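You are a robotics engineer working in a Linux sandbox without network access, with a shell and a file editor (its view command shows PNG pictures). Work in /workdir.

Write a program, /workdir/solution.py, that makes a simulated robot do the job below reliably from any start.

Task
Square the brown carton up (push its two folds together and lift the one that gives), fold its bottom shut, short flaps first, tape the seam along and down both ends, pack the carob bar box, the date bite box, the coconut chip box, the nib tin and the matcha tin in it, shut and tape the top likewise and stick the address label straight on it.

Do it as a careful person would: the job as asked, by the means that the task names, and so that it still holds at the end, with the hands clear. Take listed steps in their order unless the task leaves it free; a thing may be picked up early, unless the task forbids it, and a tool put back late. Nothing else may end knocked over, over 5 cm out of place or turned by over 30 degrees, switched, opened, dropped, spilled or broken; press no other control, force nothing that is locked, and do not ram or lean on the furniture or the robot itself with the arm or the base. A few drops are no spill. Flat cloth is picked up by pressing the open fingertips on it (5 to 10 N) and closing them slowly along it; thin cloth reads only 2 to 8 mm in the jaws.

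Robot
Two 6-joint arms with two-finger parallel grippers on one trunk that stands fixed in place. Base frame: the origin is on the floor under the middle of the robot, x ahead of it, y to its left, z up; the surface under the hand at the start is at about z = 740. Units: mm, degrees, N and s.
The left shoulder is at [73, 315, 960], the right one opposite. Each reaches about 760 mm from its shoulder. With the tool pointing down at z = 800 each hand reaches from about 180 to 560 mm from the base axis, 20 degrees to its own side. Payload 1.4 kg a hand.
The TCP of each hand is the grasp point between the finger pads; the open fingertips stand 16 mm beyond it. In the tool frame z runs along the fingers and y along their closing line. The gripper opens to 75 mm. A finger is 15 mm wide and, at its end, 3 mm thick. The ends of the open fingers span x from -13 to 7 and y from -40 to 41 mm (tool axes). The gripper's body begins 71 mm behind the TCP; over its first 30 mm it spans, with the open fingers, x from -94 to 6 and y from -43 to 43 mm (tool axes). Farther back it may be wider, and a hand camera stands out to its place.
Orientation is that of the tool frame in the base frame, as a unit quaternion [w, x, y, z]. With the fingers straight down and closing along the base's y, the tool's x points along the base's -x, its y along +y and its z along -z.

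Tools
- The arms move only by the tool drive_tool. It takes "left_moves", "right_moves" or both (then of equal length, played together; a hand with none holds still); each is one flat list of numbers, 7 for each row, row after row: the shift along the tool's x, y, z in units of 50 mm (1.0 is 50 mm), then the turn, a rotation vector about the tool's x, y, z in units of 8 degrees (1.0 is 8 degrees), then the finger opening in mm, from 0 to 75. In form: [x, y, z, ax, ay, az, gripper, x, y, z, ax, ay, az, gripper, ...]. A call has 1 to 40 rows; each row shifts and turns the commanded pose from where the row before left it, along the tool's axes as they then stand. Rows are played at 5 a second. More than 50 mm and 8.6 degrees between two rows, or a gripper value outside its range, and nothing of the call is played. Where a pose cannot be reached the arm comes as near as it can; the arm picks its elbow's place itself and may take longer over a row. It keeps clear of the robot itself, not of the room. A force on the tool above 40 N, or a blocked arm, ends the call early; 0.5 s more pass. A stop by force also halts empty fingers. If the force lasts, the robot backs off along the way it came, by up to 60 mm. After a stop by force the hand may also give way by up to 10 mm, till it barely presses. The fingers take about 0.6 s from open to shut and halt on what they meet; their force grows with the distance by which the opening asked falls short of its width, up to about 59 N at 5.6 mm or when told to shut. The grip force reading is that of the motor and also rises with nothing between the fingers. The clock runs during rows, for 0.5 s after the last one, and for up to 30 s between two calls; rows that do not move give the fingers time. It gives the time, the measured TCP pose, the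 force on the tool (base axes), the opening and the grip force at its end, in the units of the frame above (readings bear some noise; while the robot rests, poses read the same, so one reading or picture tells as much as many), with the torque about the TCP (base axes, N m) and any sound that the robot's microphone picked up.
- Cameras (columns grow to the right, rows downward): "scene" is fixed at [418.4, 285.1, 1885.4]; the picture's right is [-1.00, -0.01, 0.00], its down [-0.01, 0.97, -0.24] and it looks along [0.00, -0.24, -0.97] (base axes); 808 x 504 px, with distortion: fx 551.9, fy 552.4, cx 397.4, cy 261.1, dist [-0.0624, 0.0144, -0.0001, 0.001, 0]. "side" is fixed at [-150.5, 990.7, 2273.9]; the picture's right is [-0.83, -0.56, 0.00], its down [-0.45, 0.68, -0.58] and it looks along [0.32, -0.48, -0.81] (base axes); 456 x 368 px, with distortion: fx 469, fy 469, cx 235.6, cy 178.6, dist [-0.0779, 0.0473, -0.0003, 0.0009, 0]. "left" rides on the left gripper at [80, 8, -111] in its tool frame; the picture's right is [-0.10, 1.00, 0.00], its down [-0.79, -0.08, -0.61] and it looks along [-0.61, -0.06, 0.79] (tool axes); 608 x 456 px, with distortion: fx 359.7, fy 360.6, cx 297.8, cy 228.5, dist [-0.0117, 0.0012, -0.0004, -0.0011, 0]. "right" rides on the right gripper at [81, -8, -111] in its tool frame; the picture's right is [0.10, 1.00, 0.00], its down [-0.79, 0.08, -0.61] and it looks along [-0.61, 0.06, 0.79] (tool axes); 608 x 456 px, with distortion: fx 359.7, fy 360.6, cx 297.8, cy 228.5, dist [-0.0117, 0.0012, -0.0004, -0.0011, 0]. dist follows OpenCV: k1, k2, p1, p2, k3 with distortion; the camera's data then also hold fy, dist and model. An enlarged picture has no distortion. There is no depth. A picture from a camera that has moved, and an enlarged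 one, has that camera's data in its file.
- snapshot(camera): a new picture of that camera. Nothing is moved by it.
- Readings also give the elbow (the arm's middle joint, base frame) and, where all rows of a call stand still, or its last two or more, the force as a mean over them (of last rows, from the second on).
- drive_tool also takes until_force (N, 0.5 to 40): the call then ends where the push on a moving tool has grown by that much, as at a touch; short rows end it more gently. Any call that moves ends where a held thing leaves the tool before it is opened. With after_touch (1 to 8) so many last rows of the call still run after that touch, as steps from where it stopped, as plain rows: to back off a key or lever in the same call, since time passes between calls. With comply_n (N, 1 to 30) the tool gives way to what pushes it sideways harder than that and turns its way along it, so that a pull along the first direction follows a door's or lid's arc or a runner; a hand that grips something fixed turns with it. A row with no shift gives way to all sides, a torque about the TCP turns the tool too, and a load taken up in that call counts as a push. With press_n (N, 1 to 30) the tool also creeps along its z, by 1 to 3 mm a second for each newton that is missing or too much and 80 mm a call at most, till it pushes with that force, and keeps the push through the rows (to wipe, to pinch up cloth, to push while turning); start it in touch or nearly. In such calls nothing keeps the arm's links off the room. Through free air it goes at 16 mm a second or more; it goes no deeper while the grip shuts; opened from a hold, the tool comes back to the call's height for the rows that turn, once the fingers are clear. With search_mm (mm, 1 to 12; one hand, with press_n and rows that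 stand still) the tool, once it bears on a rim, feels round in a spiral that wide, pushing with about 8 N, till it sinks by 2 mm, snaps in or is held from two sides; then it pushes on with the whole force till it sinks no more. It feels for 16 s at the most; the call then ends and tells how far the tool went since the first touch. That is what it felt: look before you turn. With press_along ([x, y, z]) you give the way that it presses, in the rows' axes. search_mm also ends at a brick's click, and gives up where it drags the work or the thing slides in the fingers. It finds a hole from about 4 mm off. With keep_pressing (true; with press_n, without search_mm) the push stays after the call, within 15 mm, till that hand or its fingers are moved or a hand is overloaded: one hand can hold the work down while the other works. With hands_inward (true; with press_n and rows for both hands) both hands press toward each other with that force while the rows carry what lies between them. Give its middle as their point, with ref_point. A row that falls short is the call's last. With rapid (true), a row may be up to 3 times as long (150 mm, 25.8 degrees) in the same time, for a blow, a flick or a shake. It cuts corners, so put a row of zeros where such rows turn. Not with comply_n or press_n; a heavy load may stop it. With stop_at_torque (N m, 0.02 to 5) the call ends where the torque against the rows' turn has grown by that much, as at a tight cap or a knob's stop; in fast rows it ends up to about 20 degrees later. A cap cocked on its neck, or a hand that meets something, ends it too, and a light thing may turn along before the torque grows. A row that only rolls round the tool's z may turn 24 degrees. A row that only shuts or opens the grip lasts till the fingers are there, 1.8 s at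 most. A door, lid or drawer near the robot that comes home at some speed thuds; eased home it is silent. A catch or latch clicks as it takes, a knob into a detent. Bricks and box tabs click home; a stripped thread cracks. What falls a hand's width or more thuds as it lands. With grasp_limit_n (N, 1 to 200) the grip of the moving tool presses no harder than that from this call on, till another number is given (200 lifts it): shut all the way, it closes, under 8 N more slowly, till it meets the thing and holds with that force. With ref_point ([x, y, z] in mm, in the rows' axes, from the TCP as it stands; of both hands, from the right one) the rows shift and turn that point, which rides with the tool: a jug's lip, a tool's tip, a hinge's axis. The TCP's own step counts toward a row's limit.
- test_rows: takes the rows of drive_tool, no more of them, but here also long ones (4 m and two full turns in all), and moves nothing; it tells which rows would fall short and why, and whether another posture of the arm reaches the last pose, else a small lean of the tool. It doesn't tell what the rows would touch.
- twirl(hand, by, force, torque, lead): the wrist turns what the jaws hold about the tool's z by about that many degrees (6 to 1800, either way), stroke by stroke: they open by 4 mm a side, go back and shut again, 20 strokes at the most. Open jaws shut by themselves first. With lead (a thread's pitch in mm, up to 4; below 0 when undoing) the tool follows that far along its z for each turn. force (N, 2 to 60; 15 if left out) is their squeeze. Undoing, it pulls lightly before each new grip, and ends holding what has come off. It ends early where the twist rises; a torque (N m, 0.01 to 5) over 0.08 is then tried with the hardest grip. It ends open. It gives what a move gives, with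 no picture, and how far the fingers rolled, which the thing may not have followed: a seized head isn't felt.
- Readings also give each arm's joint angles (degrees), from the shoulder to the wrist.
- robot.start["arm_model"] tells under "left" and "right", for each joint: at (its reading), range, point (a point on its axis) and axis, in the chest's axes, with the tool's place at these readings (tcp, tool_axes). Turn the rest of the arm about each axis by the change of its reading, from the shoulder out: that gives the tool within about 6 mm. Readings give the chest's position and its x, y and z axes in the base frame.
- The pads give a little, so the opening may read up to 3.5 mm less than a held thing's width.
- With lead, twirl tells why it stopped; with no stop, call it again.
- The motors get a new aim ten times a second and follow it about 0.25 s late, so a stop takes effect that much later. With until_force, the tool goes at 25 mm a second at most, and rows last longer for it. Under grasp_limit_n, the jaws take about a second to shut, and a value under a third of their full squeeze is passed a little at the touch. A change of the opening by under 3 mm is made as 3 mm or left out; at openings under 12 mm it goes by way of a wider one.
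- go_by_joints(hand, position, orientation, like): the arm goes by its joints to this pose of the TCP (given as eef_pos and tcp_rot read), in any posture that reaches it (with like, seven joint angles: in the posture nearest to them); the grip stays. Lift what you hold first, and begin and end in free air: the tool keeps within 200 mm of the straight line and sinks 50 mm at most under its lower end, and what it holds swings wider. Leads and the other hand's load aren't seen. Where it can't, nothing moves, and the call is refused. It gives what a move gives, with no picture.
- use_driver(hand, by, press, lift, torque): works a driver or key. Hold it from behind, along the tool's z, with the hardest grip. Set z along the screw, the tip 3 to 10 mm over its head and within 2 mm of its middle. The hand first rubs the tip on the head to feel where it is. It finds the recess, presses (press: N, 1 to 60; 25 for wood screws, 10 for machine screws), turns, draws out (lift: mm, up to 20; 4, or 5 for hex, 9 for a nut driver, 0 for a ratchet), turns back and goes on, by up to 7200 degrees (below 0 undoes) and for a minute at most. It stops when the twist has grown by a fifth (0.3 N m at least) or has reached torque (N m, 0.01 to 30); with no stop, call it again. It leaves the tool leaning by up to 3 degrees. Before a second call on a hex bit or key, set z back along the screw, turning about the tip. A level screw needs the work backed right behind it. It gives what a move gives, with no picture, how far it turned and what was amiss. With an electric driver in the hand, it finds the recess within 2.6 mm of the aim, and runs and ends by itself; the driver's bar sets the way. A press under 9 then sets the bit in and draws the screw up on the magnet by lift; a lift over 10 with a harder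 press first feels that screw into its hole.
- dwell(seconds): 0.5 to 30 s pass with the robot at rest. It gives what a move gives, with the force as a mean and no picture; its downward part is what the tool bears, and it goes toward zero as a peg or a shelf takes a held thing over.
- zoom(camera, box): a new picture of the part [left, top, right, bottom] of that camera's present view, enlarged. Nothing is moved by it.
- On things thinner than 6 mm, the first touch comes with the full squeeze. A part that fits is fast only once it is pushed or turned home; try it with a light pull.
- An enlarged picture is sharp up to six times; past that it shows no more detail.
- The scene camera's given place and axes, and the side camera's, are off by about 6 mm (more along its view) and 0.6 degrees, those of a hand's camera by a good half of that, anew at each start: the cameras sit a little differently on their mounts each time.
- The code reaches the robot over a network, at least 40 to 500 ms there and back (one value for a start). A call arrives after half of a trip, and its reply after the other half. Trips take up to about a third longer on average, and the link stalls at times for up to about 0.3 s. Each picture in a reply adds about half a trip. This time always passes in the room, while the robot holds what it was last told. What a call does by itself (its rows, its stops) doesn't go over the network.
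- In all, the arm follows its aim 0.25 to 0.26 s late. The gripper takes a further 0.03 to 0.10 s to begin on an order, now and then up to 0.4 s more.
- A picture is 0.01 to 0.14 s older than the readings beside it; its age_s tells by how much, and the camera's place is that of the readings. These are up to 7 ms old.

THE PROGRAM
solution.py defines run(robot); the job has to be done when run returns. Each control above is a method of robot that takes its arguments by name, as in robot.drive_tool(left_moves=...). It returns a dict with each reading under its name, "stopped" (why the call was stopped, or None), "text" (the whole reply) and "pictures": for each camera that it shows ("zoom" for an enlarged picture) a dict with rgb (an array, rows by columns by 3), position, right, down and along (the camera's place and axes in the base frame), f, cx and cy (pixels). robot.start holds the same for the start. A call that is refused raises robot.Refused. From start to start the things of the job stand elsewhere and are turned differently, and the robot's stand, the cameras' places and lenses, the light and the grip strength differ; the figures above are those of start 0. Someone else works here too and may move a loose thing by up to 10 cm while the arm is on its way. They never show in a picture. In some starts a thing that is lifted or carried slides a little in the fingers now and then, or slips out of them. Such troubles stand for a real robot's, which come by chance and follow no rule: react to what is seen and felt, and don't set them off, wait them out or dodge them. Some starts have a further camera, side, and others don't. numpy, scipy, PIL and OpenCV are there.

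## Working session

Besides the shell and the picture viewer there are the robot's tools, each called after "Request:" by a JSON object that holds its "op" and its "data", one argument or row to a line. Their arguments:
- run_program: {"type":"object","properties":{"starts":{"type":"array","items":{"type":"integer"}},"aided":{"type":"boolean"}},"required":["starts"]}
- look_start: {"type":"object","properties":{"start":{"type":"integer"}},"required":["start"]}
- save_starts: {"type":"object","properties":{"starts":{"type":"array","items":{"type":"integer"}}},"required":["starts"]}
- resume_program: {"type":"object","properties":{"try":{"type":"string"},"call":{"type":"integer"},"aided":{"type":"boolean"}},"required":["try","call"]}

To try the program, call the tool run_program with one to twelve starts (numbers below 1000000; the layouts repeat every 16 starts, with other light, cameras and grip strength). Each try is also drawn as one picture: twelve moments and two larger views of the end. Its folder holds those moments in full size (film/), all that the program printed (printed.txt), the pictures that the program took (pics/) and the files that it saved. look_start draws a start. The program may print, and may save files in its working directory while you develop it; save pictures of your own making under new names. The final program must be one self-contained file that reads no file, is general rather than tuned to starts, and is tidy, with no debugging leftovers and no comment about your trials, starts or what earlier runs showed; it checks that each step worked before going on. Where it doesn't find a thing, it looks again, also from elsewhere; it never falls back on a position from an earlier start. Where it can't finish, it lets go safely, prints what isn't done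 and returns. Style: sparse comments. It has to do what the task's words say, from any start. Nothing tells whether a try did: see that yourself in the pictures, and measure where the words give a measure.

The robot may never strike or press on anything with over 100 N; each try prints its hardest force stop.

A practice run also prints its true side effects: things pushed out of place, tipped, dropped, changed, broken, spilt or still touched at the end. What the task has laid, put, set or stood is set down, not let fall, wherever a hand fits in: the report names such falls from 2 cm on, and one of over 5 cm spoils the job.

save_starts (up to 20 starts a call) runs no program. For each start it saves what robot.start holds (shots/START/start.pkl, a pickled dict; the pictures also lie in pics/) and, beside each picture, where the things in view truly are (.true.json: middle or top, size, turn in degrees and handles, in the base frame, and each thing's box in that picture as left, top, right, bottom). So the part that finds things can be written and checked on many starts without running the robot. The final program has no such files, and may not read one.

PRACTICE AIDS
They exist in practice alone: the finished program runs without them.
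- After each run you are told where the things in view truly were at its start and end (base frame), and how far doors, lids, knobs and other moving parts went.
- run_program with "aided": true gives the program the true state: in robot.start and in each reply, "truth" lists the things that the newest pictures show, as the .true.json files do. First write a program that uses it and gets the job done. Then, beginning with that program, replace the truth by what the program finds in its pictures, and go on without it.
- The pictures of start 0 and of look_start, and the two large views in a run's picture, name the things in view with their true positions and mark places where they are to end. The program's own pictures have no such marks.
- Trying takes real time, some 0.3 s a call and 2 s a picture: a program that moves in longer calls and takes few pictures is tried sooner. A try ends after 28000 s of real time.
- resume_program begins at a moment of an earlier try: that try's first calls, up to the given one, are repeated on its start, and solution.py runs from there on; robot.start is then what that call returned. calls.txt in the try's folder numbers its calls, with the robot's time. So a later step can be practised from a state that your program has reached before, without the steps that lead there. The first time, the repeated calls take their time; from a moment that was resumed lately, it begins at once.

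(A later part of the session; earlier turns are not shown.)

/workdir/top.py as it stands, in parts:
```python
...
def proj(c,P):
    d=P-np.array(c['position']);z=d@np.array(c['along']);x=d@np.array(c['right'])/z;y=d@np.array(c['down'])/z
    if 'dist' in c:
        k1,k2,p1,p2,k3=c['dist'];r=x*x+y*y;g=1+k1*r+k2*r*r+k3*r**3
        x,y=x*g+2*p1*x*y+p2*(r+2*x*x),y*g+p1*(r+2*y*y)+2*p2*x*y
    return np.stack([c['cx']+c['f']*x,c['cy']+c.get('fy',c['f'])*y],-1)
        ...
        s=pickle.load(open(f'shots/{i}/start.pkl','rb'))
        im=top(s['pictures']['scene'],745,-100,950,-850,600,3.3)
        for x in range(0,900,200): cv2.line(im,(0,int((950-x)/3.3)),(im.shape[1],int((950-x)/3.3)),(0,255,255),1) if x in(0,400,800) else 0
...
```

```bash
cd /workdir; cat > dev/core.py <<'E'
import numpy as np
import cv2
from scipy.spatial.transform import Rotation as Rot

rad, deg = np.radians, np.degrees
UP = np.array([0.0, 0.0, 1.0])
DOWN = np.diag([-1.0, 1.0, -1.0])
SIDE = {"left": 1, "right": -1}
LOW = np.array([-148, -88, 2, -88, 2, -118.0])
HIGH = np.array([173, 118, 175, 88, 178, 118.0])


def V(*a):
    return np.array(a, float)


def unit(v):
    return np.asarray(v, float) / np.linalg.norm(v)


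def turn(axis, angle):
    return Rot.from_rotvec(unit(axis) * rad(angle)).as_matrix()


def rx(a):
    c, s = np.cos(rad(a)), np.sin(rad(a))
    return np.array([[1, 0, 0], [0, c, -s], [0, s, c]])


def ry(a):
    c, s = np.cos(rad(a)), np.sin(rad(a))
    return np.array([[c, 0, s], [0, 1, 0], [-s, 0, c]])


def rz(a):
    c, s = np.cos(rad(a)), np.sin(rad(a))
    return np.array([[c, -s, 0], [s, c, 0], [0, 0, 1]])


def rotvec(R):
    return deg(Rot.from_matrix(R).as_rotvec())


def from_rotvec(v):
    return Rot.from_rotvec(rad(v)).as_matrix()


def wrap(a, period=360.0):
    return (a + period / 2) % period - period / 2


def tool(z, x):
    """Tool axes with the fingers along z and the camera's side towards x."""
    z = unit(z)
    x = unit(np.asarray(x, float) - z * (z @ x))
    return np.column_stack([x, np.cross(z, x), z])


def ik(hand, p, R):
    """Joint angles for a TCP pose and their least margin to a limit, in degrees."""
    s = SIDE[hand]
    w = p - R @ V(44, 0, 166.3) - V(60, 300 * s, 960)
    yaw = deg(np.arctan2(w[1], w[0]))
    N = rz(-yaw) @ R @ DOWN
    b = deg(np.arcsin(np.clip(-N[1, 2], -1, 1)))
    pitch = deg(np.arctan2(N[0, 2], N[2, 2]))
    c = deg(np.arctan2(N[1, 0], N[1, 1]))
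    r = np.hypot(w[0], w[1]) - 20 + 74 * np.sin(rad(pitch))
    h = w[2] + 74 * np.cos(rad(pitch))
    d = np.hypot(r, h)
    dd = np.clip(d, 20, 516.2)
    bend = deg(np.arccos((dd * dd - 264 ** 2 - 252.24 ** 2) / (2 * 264 * 252.24)))
    q2 = deg(np.arctan2(r, h) - np.arccos((dd * dd + 264 ** 2 - 252.24 ** 2) / (2 * 264 * dd)))
    q3 = bend + 13.76
    q = V(-s * yaw, q2, q3, wrap(pitch + 180 - q2 - q3), 90 + s * b, s * c)
    return q, min(np.min(q - LOW), np.min(HIGH - q), (512 - d) / 1.5)


def links(hand, q):
    """Shoulder, elbow, wrist pitch, wrist centre, TCP and tool axes for joint angles."""
    s = SIDE[hand]
    Z = rz(-s * q[0])
    a = V(60, 300 * s, 960) + Z @ V(20, 0, 0)
    b = a + Z @ ry(q[1]) @ V(0, 0, 264)
    c = b + Z @ ry(q[1] + q[2] - 90) @ V(245, 0, 60)
    P = Z @ ry(q[1] + q[2] + q[3] - 180)
    w = c + P @ V(0, 0, -74)
    R = P @ rx(s * (q[4] - 90)) @ rz(s * q[5]) @ DOWN
    return a, b, c, w, w + R @ V(44, 0, 166.3), R


def project(c, P):
    d = np.asarray(P, float) - c["position"]
    z = np.maximum(d @ c["along"], 1e-3)
    x, y = d @ c["right"] / z, d @ c["down"] / z
    if c.get("dist") is not None:
        k1, k2, p1, p2, k3 = c["dist"]
        r = np.minimum(x * x + y * y, 2.5)
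        g = 1 + k1 * r + k2 * r * r + k3 * r ** 3
        x, y = x * g + 2 * p1 * x * y + p2 * (r + 2 * x * x), y * g + p1 * (r + 2 * y * y) + 2 * p2 * x * y
    return np.stack([c["cx"] + c["f"] * x, c["cy"] + c.get("fy", c["f"]) * y], -1)


def rays(c, uv):
    uv = np.asarray(uv, float)
    n = np.stack([(uv[..., 0] - c["cx"]) / c["f"], (uv[..., 1] - c["cy"]) / c.get("fy", c["f"])], -1)
    if c.get("dist") is not None:
        n = cv2.undistortPoints(n.reshape(-1, 1, 2), np.eye(3), np.asarray(c["dist"], float)).reshape(n.shape)
    return n[..., :1] * c["right"] + n[..., 1:] * c["down"] + c["along"]


def on_plane(c, uv, z):
    d = rays(c, uv)
    return c["position"] + d * ((z - c["position"][2]) / d[..., 2:])
E
cat > dev/x.py <<'E'
"""experiment harness"""
import sys, pickle, os
sys.path.insert(0,'/workdir/dev')
from core import *
from PIL import Image
np.set_printoptions(precision=1,suppress=True,linewidth=200)
class Bot:
    def __init__(s,robot):
        s.r=robot; s.truth={}; s.cmd={}; s.n=0; s.take(robot.start)
        s.grip={h:float(np.clip(robot.start[h+'_gripper_width'],0,75)) for h in SIDE}
        for h in SIDE:
            s.cmd[h]=s.pose(h)
            if robot.start[h+'_finger_force']>8: s.grip[h]=0
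    def take(s,r):
        if 'left_eef_pos' in r: s.last=r
        for t in r.get('truth') or []: s.truth[t['name'].replace('brown carton ','')]=t
        return r
    def pose(s,h):
        q=s.last[h+'_tcp_rot']
        return np.array(s.last[h+'_eef_pos']),Rot.from_quat([q[1],q[2],q[3],q[0]]).as_matrix()
    def force(s,h): return np.array(s.last.get(h+'_mean force',s.last[h+'_wrist_force']))
    def state(s,tag='',hs=SIDE):
        o=f"[{tag}] t={s.last['time_s']}"
        for h in hs:
            p,R=s.pose(h);c,C=s.cmd[h]
            o+=f" | {h[0]} {p} e{p-c} r{rotvec(R@C.T)} F{s.force(h)} w{s.last[h+'_gripper_width']}"
        if s.last.get('stopped'): o+=' STOP '+str(s.last['stopped'])
        for l in s.last['text'].split('\n'):
            if not l.startswith(('left_','right_','chest','time_s','left joints','right joints','truth')): o+=' ## '+l[:200]
        print(o)
    def path(s,left=None,right=None,v=30,w=6,hold=2,tag=None,**kw):
        """waypoints: (p,R[,grip]) lists of equal length"""
        W={h:x for h,x in (('left',left),('right',right)) if x}
        n=max(len(x) for x in W.values())
        cur={h:s.cmd[h] for h in W}; g=dict(s.grip); rows={h:[] for h in W}; poses={h:[] for h in W}
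        for i in range(n):
            k=1;T={}
            for h in W:
                x=W[h][min(i,len(W[h])-1)]
                p=cur[h][0] if x[0] is None else np.array(x[0],float);R=cur[h][1] if x[1] is None else x[1]
                if len(x)>2: g[h]=x[2]
                T[h]=(p,R,rotvec(cur[h][1].T@R))
                k=max(k,int(np.ceil(np.linalg.norm(p-cur[h][0])/v-1e-6)),int(np.ceil(np.linalg.norm(T[h][2])/w-1e-6)))
            for h in W:
                p0,R0=cur[h];p,R,rv=T[h]
                for j in range(k):
                    Rj=R0@from_rotvec(rv*j/k)
                    rows[h].append(list(Rj.T@(p-p0)/k/50)+list(rv/k/8)+[g[h]])
                    poses[h].append((p0+(p-p0)*(j+1)/k,R0@from_rotvec(rv*(j+1)/k)))
                cur[h]=(p,R)
        for h in W:
            m=[ik(h,*x)[1] for x in poses[h]]
            if min(m)<0: print('  !! reach',h,round(min(m),1),poses[h][int(np.argmin(m))][0],ik(h,*poses[h][int(np.argmin(m))])[0])
            for _ in range(hold): rows[h].append([0]*6+[g[h]]);poses[h].append(cur[h])
        N=len(rows[h]);ok=True
        for a in range(0,N,40):
            r=s.take(s.r.drive_tool(**{h+'_moves':[float(x) for row in rows[h][a:a+40] for x in row] for h in W},**kw))
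            for h in W: s.cmd[h]=poses[h][min(a+39,N-1)]; s.grip[h]=rows[h][min(a+39,N-1)][6]
            if r['stopped'] or 'press_n' in kw or 'comply_n' in kw:
                for h in W: s.cmd[h]=s.pose(h)
            if r['stopped']: ok=False;break
        if tag or not ok: s.state(tag or 'stopped',W)
        return ok
    def go(s,h,p=None,R=None,g=None,**kw):
        return s.path(**{h:[(p,R) if g is None else (p,R,g)]},**kw)
    def shift(s,h,d,**kw): return s.go(h,s.cmd[h][0]+np.array(d,float),**kw)
    def joints(s,h,p,R):
        q=Rot.from_matrix(R).as_quat()
        s.take(s.r.go_by_joints(hand=h,position=[float(x) for x in p],orientation=[float(q[3]),*map(float,q[:3])]))
        s.cmd[h]=(np.array(p,float),R)
    def dwell(s,t): s.take(s.r.dwell(seconds=t))
    def keep(s,p,name):
        if name:
            Image.fromarray(p['rgb']).save(name+'.png');pickle.dump((p,dict(s.truth),{k:v for k,v in s.last.items() if k not in('pictures','truth')}),open(name+'.pkl','wb'))
        return p
    def snap(s,cam,name=None):
        return s.keep(s.take(s.r.snapshot(camera=cam))['pictures'][cam],name)
    def zoom(s,cam,box,name=None):
        return s.keep(s.take(s.r.zoom(camera=cam,box=[int(x) for x in box]))['pictures']['zoom'],name)
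    def view(s,cam,P,r,name=None):
        if not hasattr(s,'cams'): s.cams={}
        if cam not in s.cams: s.cams[cam]=s.r.start.get('pictures',{}).get(cam) or s.snap(cam)
        c=s.cams[cam];uv=project(c,P);k=r*c['f']/((np.array(P)-c['position'])@c['along']);H,Wd=c['rgb'].shape[:2]
        return s.zoom(cam,[max(0,uv[0]-k),max(0,uv[1]-k),min(Wd,uv[0]+k),min(H,uv[1]+k)],name)
    def angles(s,tag=''):
        print('   ',tag,'carton',{k:s.truth['brown carton'].get(k) for k in('centre','yaw','tilt')} if 'brown carton' in s.truth else None,{''.join(w[0] for w in k.split()[:2]):t['now'] for k,t in sorted(s.truth.items()) if 'now' in t})
def look_at(cam,target,hand='right',up=(1,0,0)):
    """tool pose that puts the hand camera at cam looking at target"""
    al=V(-.61,0,.79);a=unit(np.array(target,float)-cam)
    A=tool(a,-np.array(up,float));B=tool(al,V(1,0,0))
    R=A@B.T
    return np.array(cam,float)-R@V(80,0,-111),R
E
cat > mont.py <<'E'
import sys,glob,os
from PIL import Image,ImageDraw
# mont.py cols width names...   (names relative to the newest run unless they hold a slash)
run=os.environ.get('RUN') or sorted(glob.glob('/workdir/runs/*'))[-1]
cols,w=int(sys.argv[1]),int(sys.argv[2]);fs=[]
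for n in sys.argv[3:]:
    fs+=sorted(glob.glob(n if '/' in n else f'{run}/{n}.png'))
ims=[Image.open(f).convert('RGB') for f in fs]
ims=[i.resize((w,round(i.height*w/i.width)),Image.LANCZOS) for i in ims]
h=max(i.height for i in ims);rows=-(-len(ims)//cols)
W=Image.new('RGB',(cols*w,rows*h))
for k,(i,f) in enumerate(zip(ims,fs)):
    W.paste(i,((k%cols)*w,(k//cols)*h));ImageDraw.Draw(W).text(((k%cols)*w+3,(k//cols)*h+2),os.path.basename(f)[:-4],fill=(255,255,0),stroke_width=1,stroke_fill=(0,0,0))
W.save('/workdir/pics/m.png');print(run,W.size)
E
cat > p.sh <<'E'
cat $(ls -d /workdir/runs/* | tail -1)/printed.txt | cut -c1-${1:-330}
E
chmod +x p.sh
python3 - <<'E'
import sys;sys.path.insert(0,'dev')
from x import *
s=pickle.load(open('shots/0/start.pkl','rb'))
class R: start=s
b=Bot(R)
for h in SIDE:
    q,m=ik(h,*b.pose(h));print(q,m,s[h+'_joint angles'],links(h,q)[1],links(h,q)[4])
for c,t,u in [([420,-300,1000],[520,-318,770],(1,0,0)),([520,-140,880],[580,-318,780],(0,-1,1)),([600,-150,900],[630,-320,780],(0,-1,1)),([480,-450,900],[560,-320,780],(1,1,1))]:
    p,R=look_at(V(*c),t,up=u);print(p,ik('right',p,R))
E
```

```text
[-49.9  22.6  83.3  73.7  90.3 -49.5] 14.251721551028766 [-49.9, 22.6, 0.0, 83.3, 73.7, 90.4, -49.4] [ 138.2  393.  1203.7] [256.7 587.2 954. ]
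[44.3 17.1 90.3 72.5 90.6 43.5] 15.492456538495219 [44.3, 16.9, 0.0, 90.5, 72.3, 90.6, 43.5] [ 129.8 -231.9 1212.4] [267.3 -57.5 955.7]
[ 470.2 -309.9  873.1] (array([ 0.2, 66.1, 31.3, 96.9, 94.3,  1.3]), np.float64(-8.859549616155448))
[ 558.9 -252.1  811.9] (array([  8.2,  46.5,  78.6,  41.4, 112.7,  85.8]), np.float64(32.210599013944645))
[ 619.6 -258.   818.3] (array([  5. ,  78. ,  15.2,  80.6, 107.2,  89.1]), np.float64(-9.118770925392937))
[ 534.2 -360.3  812. ] (array([ -8.5,  61.9,  48.3,  70.4,  73.8, -58.8]), np.float64(12.711859802395944))
```

```bash
cd /workdir; cat > solution.py <<'E'
import sys;sys.path.insert(0,'/workdir/dev')
from x import *
def run(robot):
    b=Bot(robot)
    views=[([430,-300,960],[530,-318,770],(1,0,0)),([500,-130,900],[560,-318,790],(0,-1,1)),([560,-130,900],[600,-320,790],(0,-1,1)),([460,-460,930],[560,-320,790],(1,1,1)),([570,-230,900],[740,-243,815],(1,0,1))]
    for i,(c,t,u) in enumerate(views):
        p,R=look_at(V(*c),t,up=u)
        p=p+V(0,0,max(0,860-p[2]))
        b.path(right=[(b.cmd['right'][0]*[1,1,0]+[0,0,930],None,75),(p*[1,1,0]+[0,0,930],R),(p,R)],hold=6,tag=f'v{i}')
        b.snap('right',f'v{i}')
        if i in (1,2,3):b.zoom('right',[150,60,450,285],f'z{i}')
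    print([t for n,t in b.truth.items() if 'gun' in n or 'label' in n])
    b.path(right=[(b.cmd['right'][0]+[0,0,80],None),([400,-50,900],DOWN,40)],left=[(None,None),([400,190,960],look_at(V(400,250,950),[400,-50,950],up=(0,0,1))[1],75)],hold=6,tag='mutual')
    b.snap('left','g0')
    b.go('right',None,rz(80)@DOWN,hold=8);b.snap('left','g1')
    b.go('right',None,rz(80)@DOWN,0,hold=8);b.snap('right','g2')
E
```

```text
(no output)
```

Request:
{"op": "run_program", "data": {
  "starts": [3],
  "aided": true
}}

```text
start 3: the program ran to its end; ended at 18 s after 19 calls; force stops 0; side effects: none; picture: runs/004_start3/film.png
truly, at the start (base frame, mm): brown carton middle [519.0, 74.0, 742.0], turned -88.0 degrees; carob bar box middle [370.0, 363.0, 764.0], turned -97.0 degrees; brown carton inside top [474.0, 72.0, 818.0], turned -88.0 degrees; date bite box middle [449.0, 353.0, 766.0], turned -97.0 degrees; coconut chip box middle [523.0, 344.0, 766.0], turned -97.0 degrees; nib tin middle [601.0, 379.0, 767.0], turned -97.0 degrees; matcha tin middle [589.0, 290.0, 767.0], turned -97.0 degrees; address label middle [762.0, -243.0, 815.0], turned -104.0 degrees; brown carton back bottom flap middle [435.0, -79.0, 751.0], turned to 0.0 degrees (shut 90.0, open 0.0); brown carton front bottom flap middle [430.0, 71.0, 742.0], turned to 0.0 degrees (shut 90.0, open 0.0); brown carton left bottom flap middle [433.0, 106.0, 748.0], turned to 0.0 degrees (shut 90.0, open 0.0); brown carton right bottom flap middle [441.0, -114.0, 744.0], turned to -0.0 degrees (shut 90.0, open 0.0); brown carton back wall middle [524.0, -76.0, 751.0], turned to 178.0 degrees (shut 90.0, open 0.0); brown carton left wall middle [518.0, 109.0, 748.0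], turned to 2.0 degrees (shut 90.0, open 0.0); brown carton back top flap middle [613.0, -73.0, 751.0], turned to 0.0 degrees (shut 90.0, open 0.0); brown carton front top flap middle [608.0, 77.0, 742.0], turned to 0.0 degrees (shut 90.0, open 0.0)
truly, at the end (base frame, mm): brown carton middle [519.0, 74.0, 742.0], turned -88.0 degrees; carob bar box middle [370.0, 363.0, 764.0], turned -97.0 degrees; brown carton inside top [474.0, 72.0, 818.0], turned -88.0 degrees; date bite box middle [449.0, 353.0, 766.0], turned -97.0 degrees; coconut chip box middle [523.0, 344.0, 766.0], turned -97.0 degrees; nib tin middle [601.0, 379.0, 767.0], turned -97.0 degrees; matcha tin middle [589.0, 290.0, 767.0], turned -97.0 degrees; address label middle [762.0, -243.0, 815.0], turned -104.0 degrees; red tape gun middle [514.0, -318.0, 777.0], turned 13.0 degrees; tape gun board middle [515.0, -312.0, 744.0], turned -87.0 degrees; brown carton right bottom flap middle [441.0, -114.0, 744.0], turned to -0.0 degrees (shut 90.0, open 0.0); brown carton back bottom flap middle [435.0, -79.0, 751.0], turned to 0.0 degrees (shut 90.0, open 0.0); brown carton right wall middle [525.0, -111.0, 744.0], turned to 2.0 degrees (shut 90.0, open 0.0); brown carton back wall middle [524.0, -76.0, 751.0], turned to 178.0 degrees (shut 90.0, open 0.0); brown carton right top flap middle [610.0, -108.0, 744.0], turned to -0.0 degrees (shut 90.0, open 0.0); brown carton back top flap middle [613.0, -73.0, 751.0], turned to 0.0 degrees (shut 90.0, open 0.0)
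truly, parts that move: brown carton back bottom flap turns from 90 (shut) to 0 (open) degrees: 0 at the start, 0 to 0 on the way, 0 at the end; brown carton front bottom flap turns from 90 (shut) to 0 (open) degrees: 0 at the start, 0 to 0 on the way, 0 at the end; brown carton left bottom flap turns from 90 (shut) to 0 (open) degrees: 0 at the start, 0 to 0 on the way, 0 at the end; brown carton right bottom flap turns from 90 (shut) to 0 (open) degrees: -0 at the start, -0 to -0 on the way, -0 at the end; brown carton back wall turns from 90 (shut) to 0 (open) degrees: 178 at the start, 178 to 178 on the way, 178 at the end; brown carton left wall turns from 90 (shut) to 0 (open) degrees: 2 at the start, 2 to 2 on the way, 2 at the end; brown carton back top flap turns from 90 (shut) to 0 (open) degrees: 0 at the start, 0 to 0 on the way, 0 at the end; brown carton front top flap turns from 90 (shut) to 0 (open) degrees: 0 at the start, 0 to 0 on the way, 0 at the end
row 12 (row 12: joint 4 at its end (1 is at the shoulder); short by 30.0 mm and 1.0 degrees)
  !! reach right -19.4 [ 489.5 -311.6  930. ] [  0.4  67.5  15.2 107.4  95.3   1.3]
[v1] t=4.1 | r [ 435.8 -239.5  933.1] e[-100.8    1.9   73.1] r[ 8.5 34.6 78.1] F[-9.6 -1.6 -3.1] w75.1 ## right hand out of reach, approached as far as the arm can: row 1 (row 1: joint 4 at its end (1 is at the shoulder); short by 21.0 mm and 0.0 degrees)
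  !! reach right -6.2 [ 584.7 -244.1  930. ] [  8.6  65.3  15.2  92.5 112.6  91.1]
[v2] t=5.5 | r [ 436.2 -239.5  933.6] e[-148.5    4.6   73.6] r[12.5 31.6 81.1] F[-6.2 -1.2 -2. ] w75.1 ## right hand out of reach, approached as far as the arm can: row 1 (row 1: joint 4 at its end (1 is at the shoulder); short by 22.0 mm and 0.0 degrees)
  !! reach right -6.2 [ 584.7 -244.1  930. ] [  8.6  65.3  15.2  92.5 112.6  91.1]
[v3] t=6.9 | r [ 436.3 -239.5  933.7] e[-83.2 136.1  73.7] r[-17.2  14.5 -48.5] F[-6.3 -0.7 -3.2] w75.1 ## right hand out of reach, approached as far as the arm can: row 1 (row 1: joint 4 at its end (1 is at the shoulder); short by 23.0 mm and 0.0 degrees)
  !! reach right -50.5 [ 690.  -239.4  930. ] [ 6.8 68.8 15.2 70.9 96.8  7.5]
[v4] t=8.3 | r [ 437.1 -239.2  935.4] e[-252.9    0.2   75.4] r[ 0.6 32.4  0.8] F[-5.7  0.3 -2.3] w75.1 ## right hand out of reach, approached as far as the arm can: row 1 (row 1: joint 4 at its end (1 is at the shoulder); short by 22.0 mm and 0.0 degrees)
[{'name': 'address label', 'centre': [762.0, -243.0, 815.0], 'size': [76.0, 114.0, 0.0], 'yaw': -104.0, 'tilt': 0, 'foot_top_z': [814.0, 816.0]}, {'name': 'red tape gun', 'centre': [514.0, -318.0, 777.0], 'size': [307.0, 125.0, 58.0], 'yaw': 13.0, 'tilt': 0, 'foot_top_z': [748.0, 806.0], 'handles': [[427.0, -356.0, 777.0]]}, {'name': 'tape gun board', 'centre': [515.0, -312.0, 744.0], 'size': [170.0, 330.0, 8.0], 'yaw': -87.0, 'tilt': 0, 'foot_top_z': [740.0, 748.0]}, {'name': 'label feeder', 'centre': [787.0, -249.0, 777.0], 'size': [120.0, 118.0, 75.0], 'yaw': -104.0, 'tilt': 0, 'foot_top_z': [740.0, 815.0]}]
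  !! reach right -52.8 [ 690.  -239.4  940. ] [ 6.8 67.9 15.2 71.8 96.8  7.5]
[mutual] t=9.4 | l [ 201.4  515.7 1011. ] e[-198.6  325.7   51. ] r[41.3 40.4 83.8] F[-0.2 -0.1 -0.2] w75.1 | r [ 437.1 -239.4  935.5] e[  37.1 -189.4   35.5] r[-3.2  6.7 -0.5] F[-3.8  0.5 -1.1] w75.1 ## right hand out of reach, approached as far as the arm can: row 1 (row 1: joint 4 at its end (1 is at the shoulder); short by 26.0 mm and 0.0 degrees)
```

```bash
cd /workdir; python3 mont.py 3 608 'v?' 'z?' 'g?'
```

```text
/workdir/runs/004_start3 (1824, 1824)
```

View /workdir/pics/m.png

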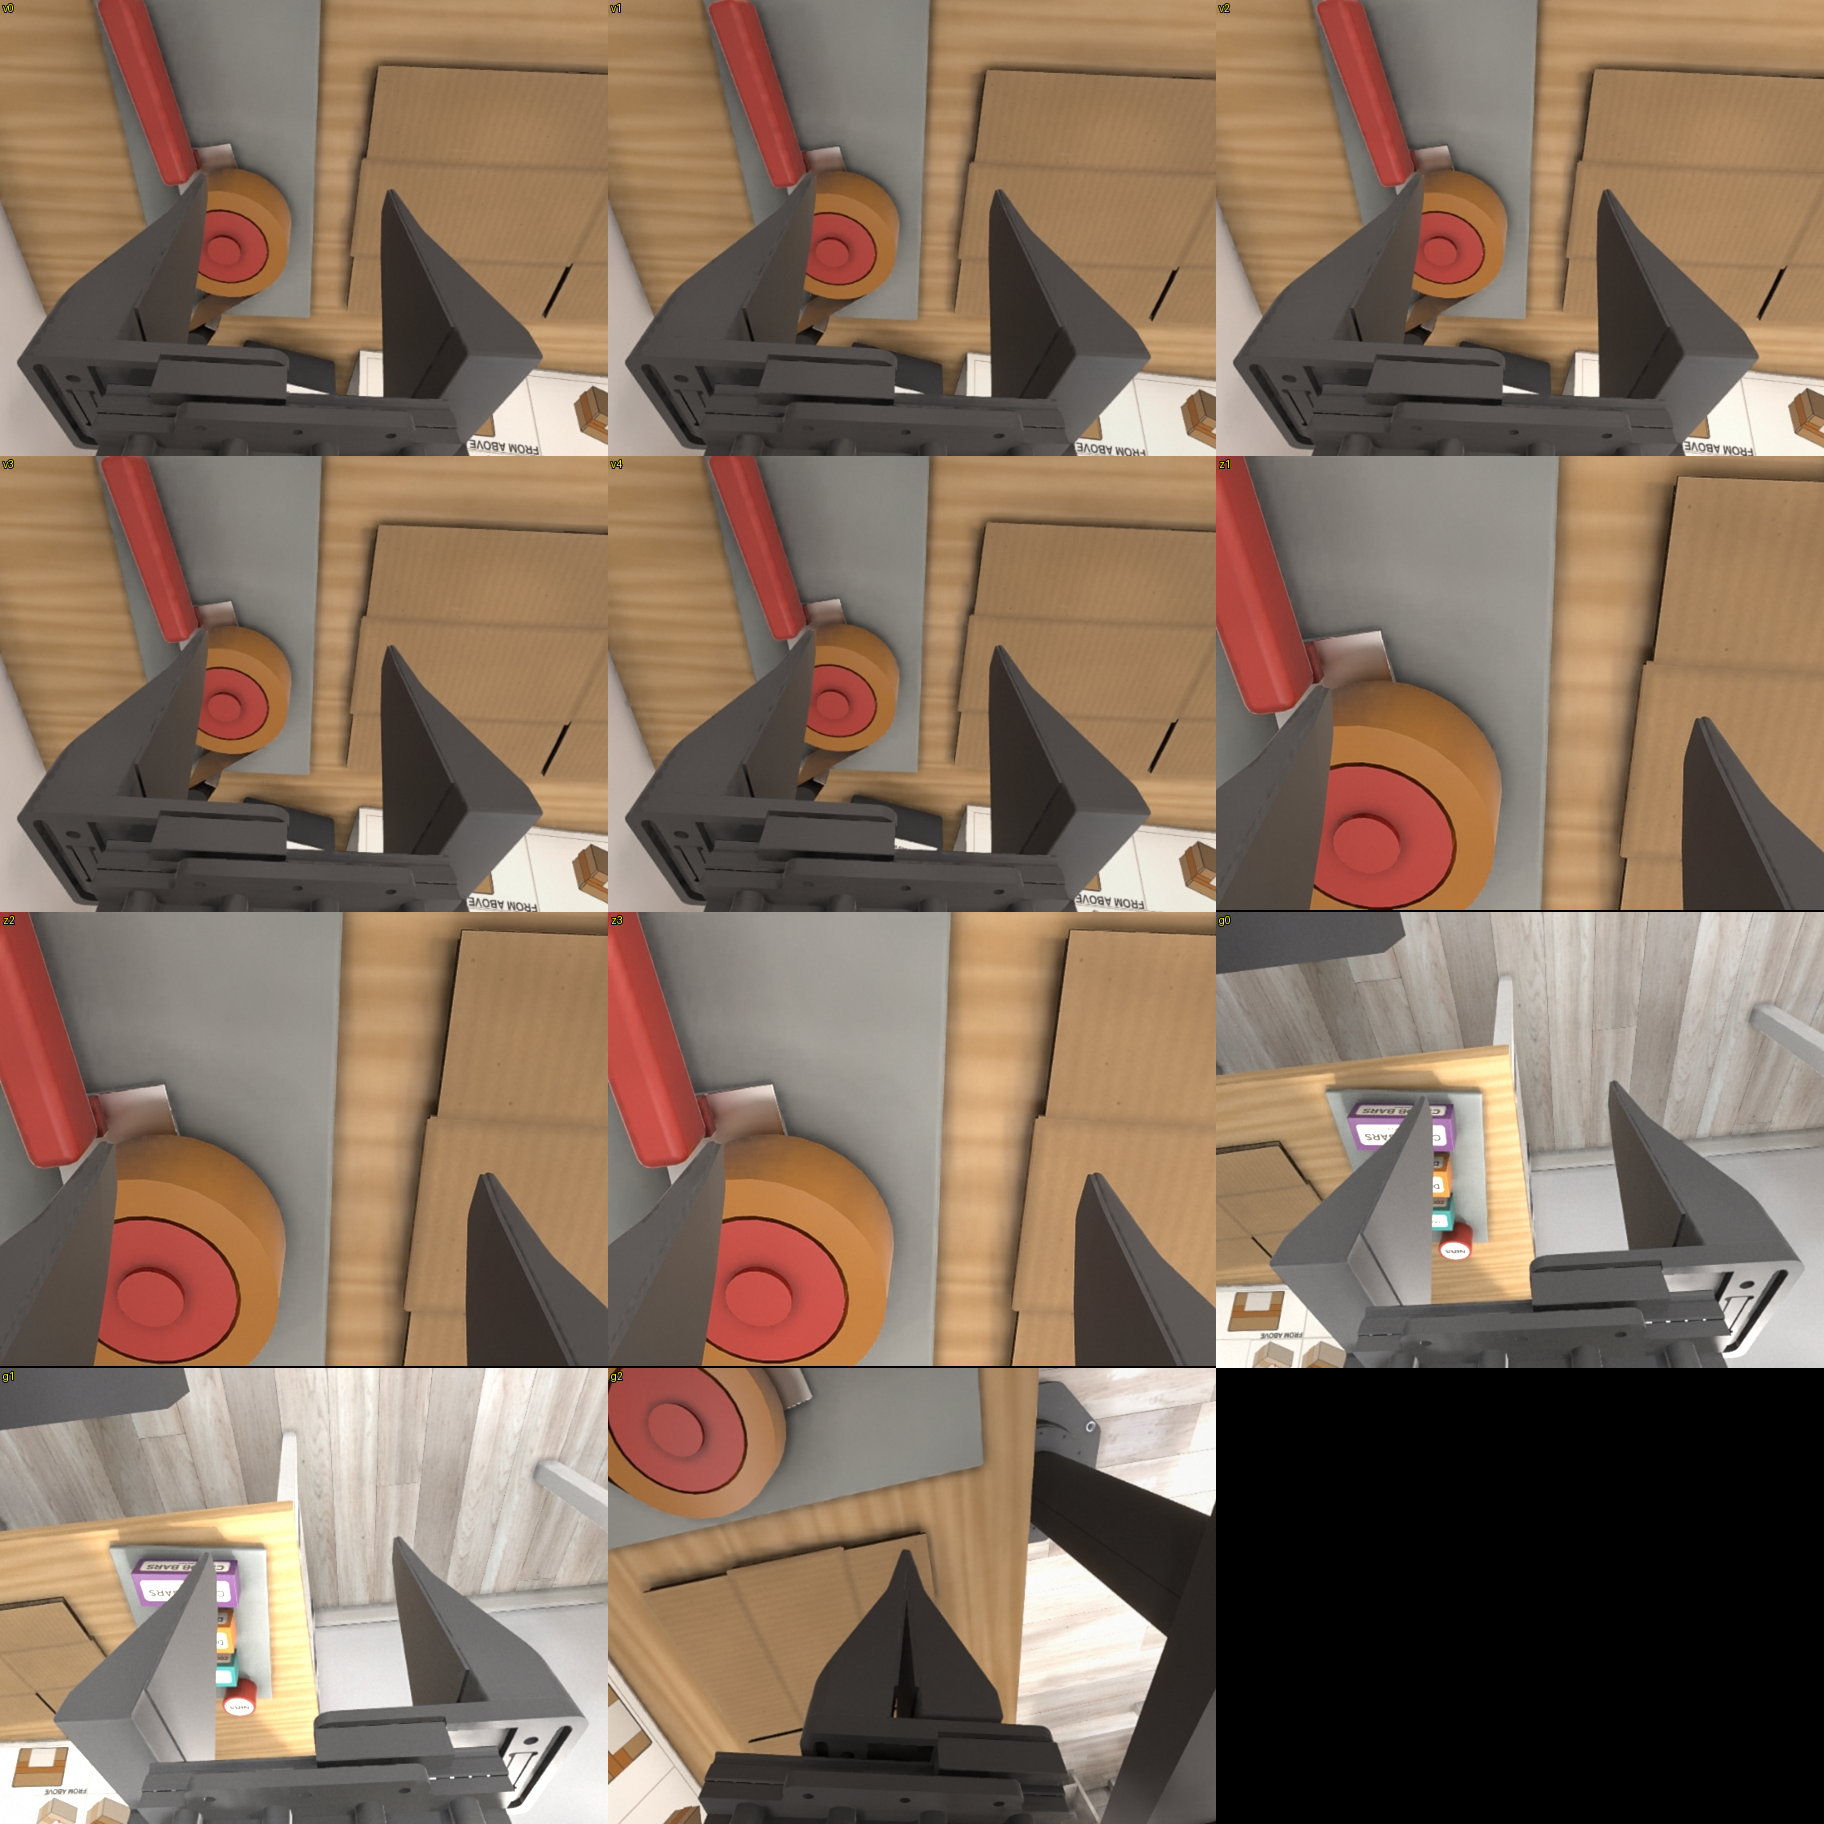

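```bash
cd /workdir; cat > /tmp/w.py <<'E'
import sys;sys.path.insert(0,'/workdir/dev')
from core import *
for roll in (0,90):
  print('roll',roll,' (TCP radial range from j1 axis; margin 3)')
  print('   z '+''.join(f'{p:>11}' for p in (30,15,0,-15,-30,-45,-60,-75,-90)))
  for z in (755,790,830,870,910,950,1000,1050,1100):
    o=f'{z:5d}'
    for ph in (30,15,0,-15,-30,-45,-60,-75,-90):
        R=ry(ph)@rz(roll)@DOWN
        ok=[r for r in range(60,900,5) if ik('right',V(60+r,-300,z),R)[1]>3]
        o+=f'{min(ok):6d}-{max(ok):4d}' if ok else '          -'
    print(o)
E
python3 /tmp/w.py
```

```text
roll 0  (TCP radial range from j1 axis; margin 3)
   z          30         15          0        -15        -30        -45        -60        -75        -90
  755    60- 350    60- 420    70- 480   130- 545   200- 605   260- 665   330- 710   475- 735   595- 740
  790    60- 335    60- 415    60- 475   105- 540   180- 605   255- 665   305- 710   445- 740   585- 750
  830    60- 315    60- 400    60- 470    60- 530    80- 595   230- 660   305- 710   395- 745   560- 760
  870    60- 280    60- 375    60- 460    60- 520    65- 585   135- 650   280- 705   340- 745   525- 765
  910    60- 230    60- 340    60- 440    60- 505    60- 575   115- 640   185- 700   325- 745   470- 765
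  950          -    60- 280    60- 405    60- 490    60- 555    90- 625   165- 690   270- 735   355- 765
 1000          -          -   120- 330    80- 460    60- 530    90- 605   125- 670   200- 725   315- 760
 1050          -          -          -   145- 395    95- 495    90- 570   125- 645   165- 705   225- 745
 1100          -          -          -          -   145- 445    90- 530   125- 615   150- 685   195- 730
roll 90  (TCP radial range from j1 axis; margin 3)
   z          30         15          0        -15        -30        -45        -60        -75        -90
  755    60- 375    60- 460   105- 520   170- 585   235- 645    60- 690    60- 725    60- 735    60- 720
  790    60- 360    60- 455    80- 520   150- 580   225- 640    60- 695    60- 730    60- 745    60- 735
  830    60- 335    60- 435    60- 510    60- 575    60- 635    60- 690    60- 730    60- 750    60- 745
  870    60- 290    60- 405    60- 500    60- 565    60- 630    60- 685    60- 730    60- 755    60- 755
  910    60- 220    60- 365    60- 480    60- 550    80- 620   110- 680    60- 725    60- 755    60- 760
  950          -   115- 290    80- 445    75- 535    95- 605   120- 665   140- 720   150- 755    85- 765
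 1000          -          -   160- 370   110- 505   110- 580   130- 650   150- 705   160- 745   345- 760
 1050          -          -          -   170- 455   130- 545   140- 620   155- 685   165- 730   295- 755
 1100          -          -          -          -   165- 505   150- 585   160- 660   165- 715   200- 745
```

```bash
cd /workdir; cat >> dev/x.py <<'E'
def aim(hand,target,dirn,dist,xs,off=8):
    """tool pose whose camera sees target along dirn, off degrees from tool z; best roll among xs"""
    best=None
    for x in xs:
        R=tool(dirn,np.array(x,float))@ry(off)
        p=np.array(target,float)-unit(dirn)*dist-R@V(80,0,-111)
        m=ik(hand,p,R)[1]
        if best is None or m>best[0]: best=(m,p,R)
    return best
E
cat > solution.py <<'E'
import sys;sys.path.insert(0,'/workdir/dev')
from x import *
views=[([600,-320,780],(0.45,0,-1),270,[(-1,0,0)]),([610,-310,780],(0.7,-1,-0.6),260,[(0,0,1),(-1,0,0),(1,0,0),(0,0,-1)]),([630,-320,780],(0.5,-1,-0.9),230,[(0,0,1),(-1,0,0),(1,0,0),(0,0,-1)]),([600,-330,780],(1,0.7,-0.8),260,[(0,0,1),(-1,0,0),(1,0,0),(0,0,-1)]),([720,-235,810],(1,0.25,-0.25),230,[(0,0,1),(0,1,0),(0,-1,0)])]
def run(robot):
    b=Bot(robot)
    for i,v in enumerate(views):
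        m,p,R=aim('right',*v)
        b.joints('right',p+V(-30,0,40),R);b.go('right',p,R,0,hold=6,tag=f'v{i}')
        c=b.snap('right',f'v{i}');uv=project(c,V(*v[0]))
        b.zoom('right',[uv[0]-130,max(0,uv[1]-98),uv[0]+130,uv[1]+98],f'z{i}')
        b.go('right',p+V(-30,0,40))
    b.joints('right',[400,-60,900],DOWN)
    m,p,R=aim('left',[430,-60,950],(0.3,-1,-0.1),300,[(0,0,1)])
    b.joints('left',p,R);b.go('right',None,None,0,hold=5)
    b.snap('left','g0')
    b.go('right',None,rz(90)@DOWN,30,hold=8);b.snap('left','g1')
if __name__=='__main__':
    for v in views: print(aim('right',*v)[:2])
    print(aim('left',[430,-60,950],(0.3,-1,-0.1),300,[(0,0,1)])[:2])
E
python3 solution.py
```

```text
(np.float64(-19.65781460369855), array([ 597., -320.,  942.]))
(np.float64(34.74108576719016), array([ 554.6, -230.9,  898.5]))
(np.float64(16.58233275360813), array([ 574.2, -208.3,  798.6]))
(np.float64(50.84428214725866), array([ 533.4, -376.6,  909.5]))
(np.float64(32.78012715982092), array([ 631.9, -322.7,  832. ]))
(np.float64(-55.84834498663096), array([377.1, 116.4, 903.6]))
```

```bash
cd /workdir; python3 - <<'E'
s=open('solution.py').read()
s=s.replace("(0.45,0,-1),270,[(-1,0,0)]","(0.7,0,-1),260,[(-1,0,0),(0,1,0),(0,-1,0)]").replace("(0.5,-1,-0.9),230,[(0,0,1),(-1,0,0),(1,0,0),(0,0,-1)]","(0.3,-1,-0.9),270,[(0,0,1),(-1,0,0),(0,0,-1)]")
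s=s.replace("[430,-60,950],(0.3,-1,-0.1),300,[(0,0,1)]","[430,-60,950],(0.45,-1,-0.3),400,[(0,0,1),(1,0,0),(-1,0,0),(0,0,-1)]")
open('solution.py','w').write(s)
E
python3 solution.py
```

```text
(np.float64(47.21215737890819), array([ 520.3, -383.8,  893.8]))
(np.float64(34.74108576719016), array([ 554.6, -230.9,  898.5]))
(np.float64(-26.773270877875046), array([ 609.5, -251.8,  925.6]))
(np.float64(50.84428214725866), array([ 533.4, -376.6,  909.5]))
(np.float64(32.78012715982092), array([ 631.9, -322.7,  832. ]))
(np.float64(32.370325082795794), array([ 326.5,  170. , 1085.1]))
```

```bash
cd /workdir; sed -i 's/(0.3,-1,-0.9),270,\[(0,0,1),(-1,0,0),(0,0,-1)\]/(0.45,-1,-0.35),300,[(0,0,1)]/; s/(1,0.25,-0.25),230,\[(0,0,1),(0,1,0),(0,-1,0)\]/(1,0.4,-0.4),260,[(0,0,1)]/' solution.py; python3 solution.py
```

```text
(np.float64(47.21215737890819), array([ 520.3, -383.8,  893.8]))
(np.float64(34.74108576719016), array([ 554.6, -230.9,  898.5]))
(np.float64(-46.1903052708426), array([ 552.1, -146.9,  773.7]))
(np.float64(50.84428214725866), array([ 533.4, -376.6,  909.5]))
(np.float64(-54.781319357411746), array([ 578.4, -291.6,  798.6]))
(np.float64(32.370325082795794), array([ 326.5,  170. , 1085.1]))
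```

Request:
{"op": "run_program", "data": {
  "starts": [3],
  "aided": true
}}

```text
start 3: the program crashed; ended at 12 s after 11 calls; force stops 0; side effects: none; picture: runs/005_start3/film.png
truly, at the start (base frame, mm): brown carton middle [519.0, 74.0, 742.0], turned -88.0 degrees; carob bar box middle [370.0, 363.0, 764.0], turned -97.0 degrees; brown carton inside top [474.0, 72.0, 818.0], turned -88.0 degrees; date bite box middle [449.0, 353.0, 766.0], turned -97.0 degrees; coconut chip box middle [523.0, 344.0, 766.0], turned -97.0 degrees; nib tin middle [601.0, 379.0, 767.0], turned -97.0 degrees; matcha tin middle [589.0, 290.0, 767.0], turned -97.0 degrees; address label middle [762.0, -243.0, 815.0], turned -104.0 degrees; brown carton back bottom flap middle [435.0, -79.0, 751.0], turned to 0.0 degrees (shut 90.0, open 0.0); brown carton front bottom flap middle [430.0, 71.0, 742.0], turned to 0.0 degrees (shut 90.0, open 0.0); brown carton left bottom flap middle [433.0, 106.0, 748.0], turned to 0.0 degrees (shut 90.0, open 0.0); brown carton right bottom flap middle [441.0, -114.0, 744.0], turned to -0.0 degrees (shut 90.0, open 0.0); brown carton back wall middle [524.0, -76.0, 751.0], turned to 178.0 degrees (shut 90.0, open 0.0); brown carton left wall middle [518.0, 109.0, 748.0], turned to 2.0 degrees (shut 90.0, open 0.0); brown carton back top flap middle [613.0, -73.0, 751.0], turned to 0.0 degrees (shut 90.0, open 0.0); brown carton front top flap middle [608.0, 77.0, 742.0], turned to 0.0 degrees (shut 90.0, open 0.0)
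truly, at the end (base frame, mm): brown carton middle [519.0, 74.0, 742.0], turned -88.0 degrees; carob bar box middle [370.0, 363.0, 764.0], turned -97.0 degrees; brown carton inside top [474.0, 72.0, 818.0], turned -88.0 degrees; date bite box middle [449.0, 353.0, 766.0], turned -97.0 degrees; coconut chip box middle [523.0, 344.0, 766.0], turned -97.0 degrees; nib tin middle [601.0, 379.0, 767.0], turned -97.0 degrees; matcha tin middle [589.0, 290.0, 767.0], turned -97.0 degrees; address label middle [762.0, -243.0, 815.0], turned -104.0 degrees; red tape gun middle [514.0, -318.0, 777.0], turned 13.0 degrees; tape gun board middle [515.0, -312.0, 744.0], turned -87.0 degrees; brown carton right bottom flap middle [441.0, -114.0, 744.0], turned to -0.0 degrees (shut 90.0, open 0.0); brown carton back wall middle [524.0, -76.0, 751.0], turned to 178.0 degrees (shut 90.0, open 0.0); brown carton back top flap middle [613.0, -73.0, 751.0], turned to 0.0 degrees (shut 90.0, open 0.0); brown carton back bottom flap middle [435.0, -79.0, 751.0], turned to 0.0 degrees (shut 90.0, open 0.0); label feeder middle [787.0, -249.0, 777.0], turned -104.0 degrees; brown carton front top flap middle [608.0, 77.0, 742.0], turned to 0.0 degrees (shut 90.0, open 0.0)
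truly, parts that move: brown carton back bottom flap turns from 90 (shut) to 0 (open) degrees: 0 at the start, 0 to 0 on the way, 0 at the end; brown carton front bottom flap turns from 90 (shut) to 0 (open) degrees: 0 at the start, 0 to 0 on the way, 0 at the end; brown carton left bottom flap turns from 90 (shut) to 0 (open) degrees: 0 at the start, 0 to 0 on the way, 0 at the end; brown carton right bottom flap turns from 90 (shut) to 0 (open) degrees: -0 at the start, -0 to -0 on the way, -0 at the end; brown carton back wall turns from 90 (shut) to 0 (open) degrees: 178 at the start, 178 to 178 on the way, 178 at the end; brown carton left wall turns from 90 (shut) to 0 (open) degrees: 2 at the start, 2 to 2 on the way, 2 at the end; brown carton back top flap turns from 90 (shut) to 0 (open) degrees: 0 at the start, 0 to 0 on the way, 0 at the end; brown carton front top flap turns from 90 (shut) to 0 (open) degrees: 0 at the start, 0 to 0 on the way, 0 at the end
[v0] t=3.8 | r [ 512.1 -382.9  891.8] e[-8.2  0.9 -2. ] r[0.  1.2 0.3] F[-5.6  1.8 -0.3] w0.0
[v1] t=9.4 | r [ 548.  -229.9  900.2] e[-6.6  1.   1.7] r[0.3 0.5 0.2] F[-7.3 -3.4 -0.7] w0.0
Traceback (most recent call last):
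  File "solution.py", line 8, in run
    b.joints('right',p+V(-30,0,40),R);b.go('right',p,R,0,hold=6,tag=f'v{i}')
    ~~~~~~~~^^^^^^^^^^^^^^^^^^^^^^^^^
  File "/workdir/dev/x.py", line 69, in joints
    s.take(s.r.go_by_joints(hand=h,position=[float(x) for x in p],orientation=[float(q[3]),*map(float,q[:3])]))
           ~~~~~~~~~~~~~~~~^^^^^^^^^^^^^^^^^^^^^^^^^^^^^^^^^^^^^^^^^^^^^^^^^^^^^^^^^^^^^^^^^^^^^^^^^^^^^^^^^^^
Refused: it found no way there; nothing moved
```

```bash
cd /workdir; python3 mont.py 3 560 'z?' 'g?' v0 v1
```

```text
/workdir/runs/005_start3 (1680, 840)
```

View /workdir/pics/m.png

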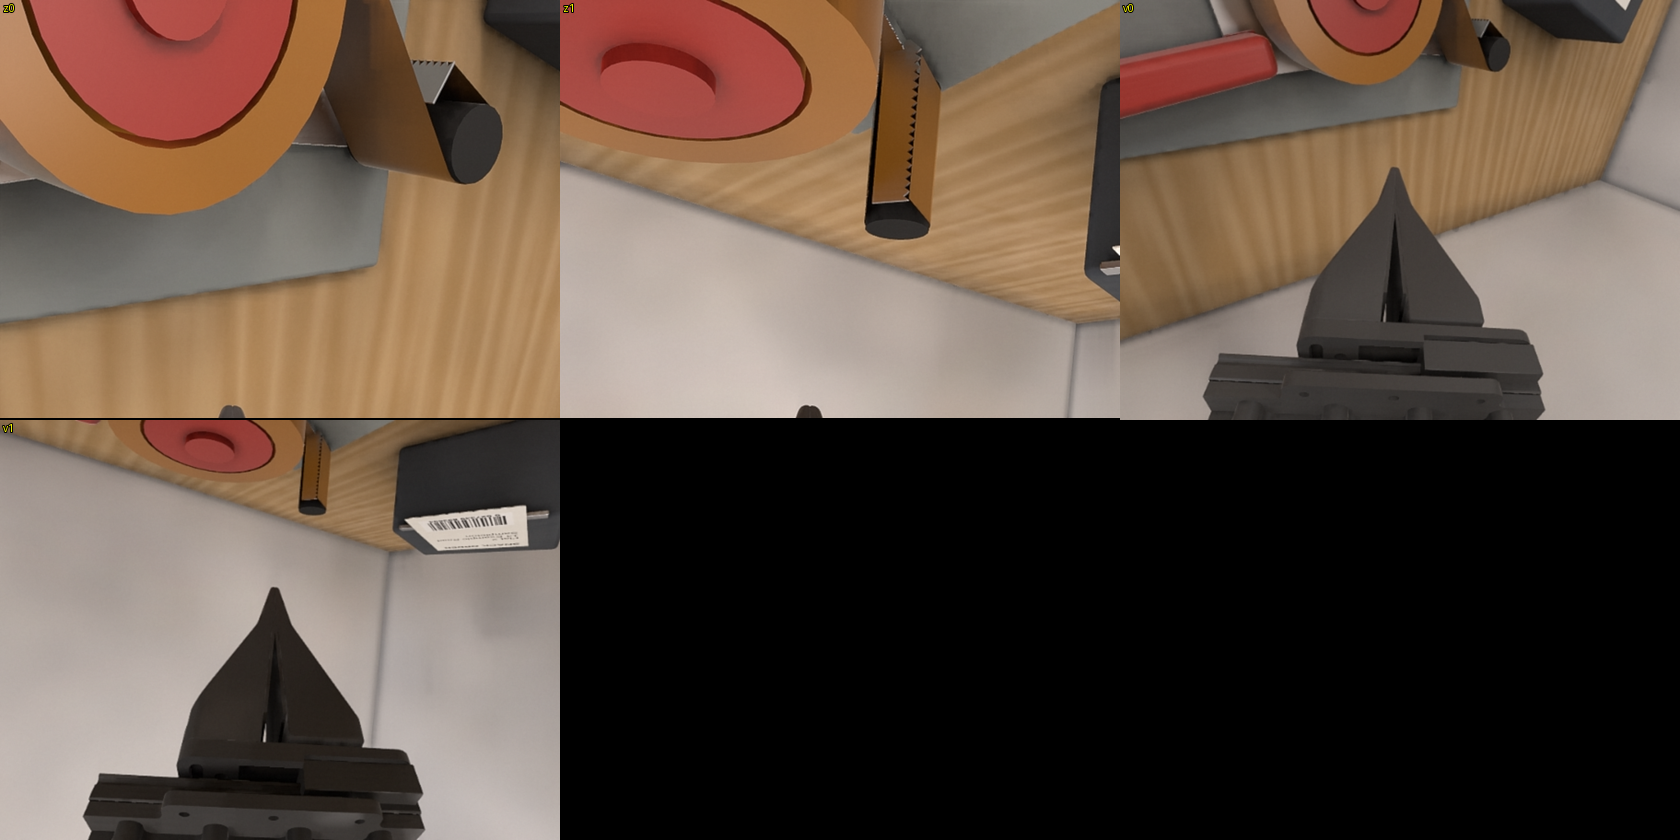

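```bash
cd /workdir; cat > /tmp/g.py <<'E'
import sys,json,pickle;sys.path.insert(0,'/workdir/dev')
from core import *
from PIL import Image
def load(f):
    c=json.load(open(f+'.json'));c={k:np.array(v) if isinstance(v,list) else v for k,v in c.items()};c['rgb']=np.array(Image.open(f+'.png').convert('RGB'));return c
def rect(c,o,yaw,z,xr,yr,s):
    X,Y=np.meshgrid(np.arange(*xr,s),np.arange(yr[1],yr[0],-s))
    P=np.stack([X,Y,0*X],-1)@rz(yaw).T+V(o[0],o[1],z)
    uv=project(c,P).astype(np.float32);im=cv2.remap(c['rgb'],uv[...,0],uv[...,1],cv2.INTER_CUBIC)
    for x in range(int(xr[0]),int(xr[1]),20):
        for y in range(int(yr[0]),int(yr[1]),20): cv2.circle(im,(int((x-xr[0])/s),int((yr[1]-y)/s)),2 if (x or y) else 5,(0,255,255),-1)
    return im
if __name__=='__main__':
    c=load('runs/002_start3/pics/006_zoom')
    a=rect(c,(514,-318),13,804,(-180,180),(-80,80),0.3)
    c=pickle.load(open('runs/005_start3/v0.pkl','rb'))[0]
    b=rect(c,(514,-318),13,804,(-180,180),(-80,80),0.3)
    Image.fromarray(np.vstack([a,b])).save('pics/m.png')
E
python3 /tmp/g.py
```

```text
(no output)
```

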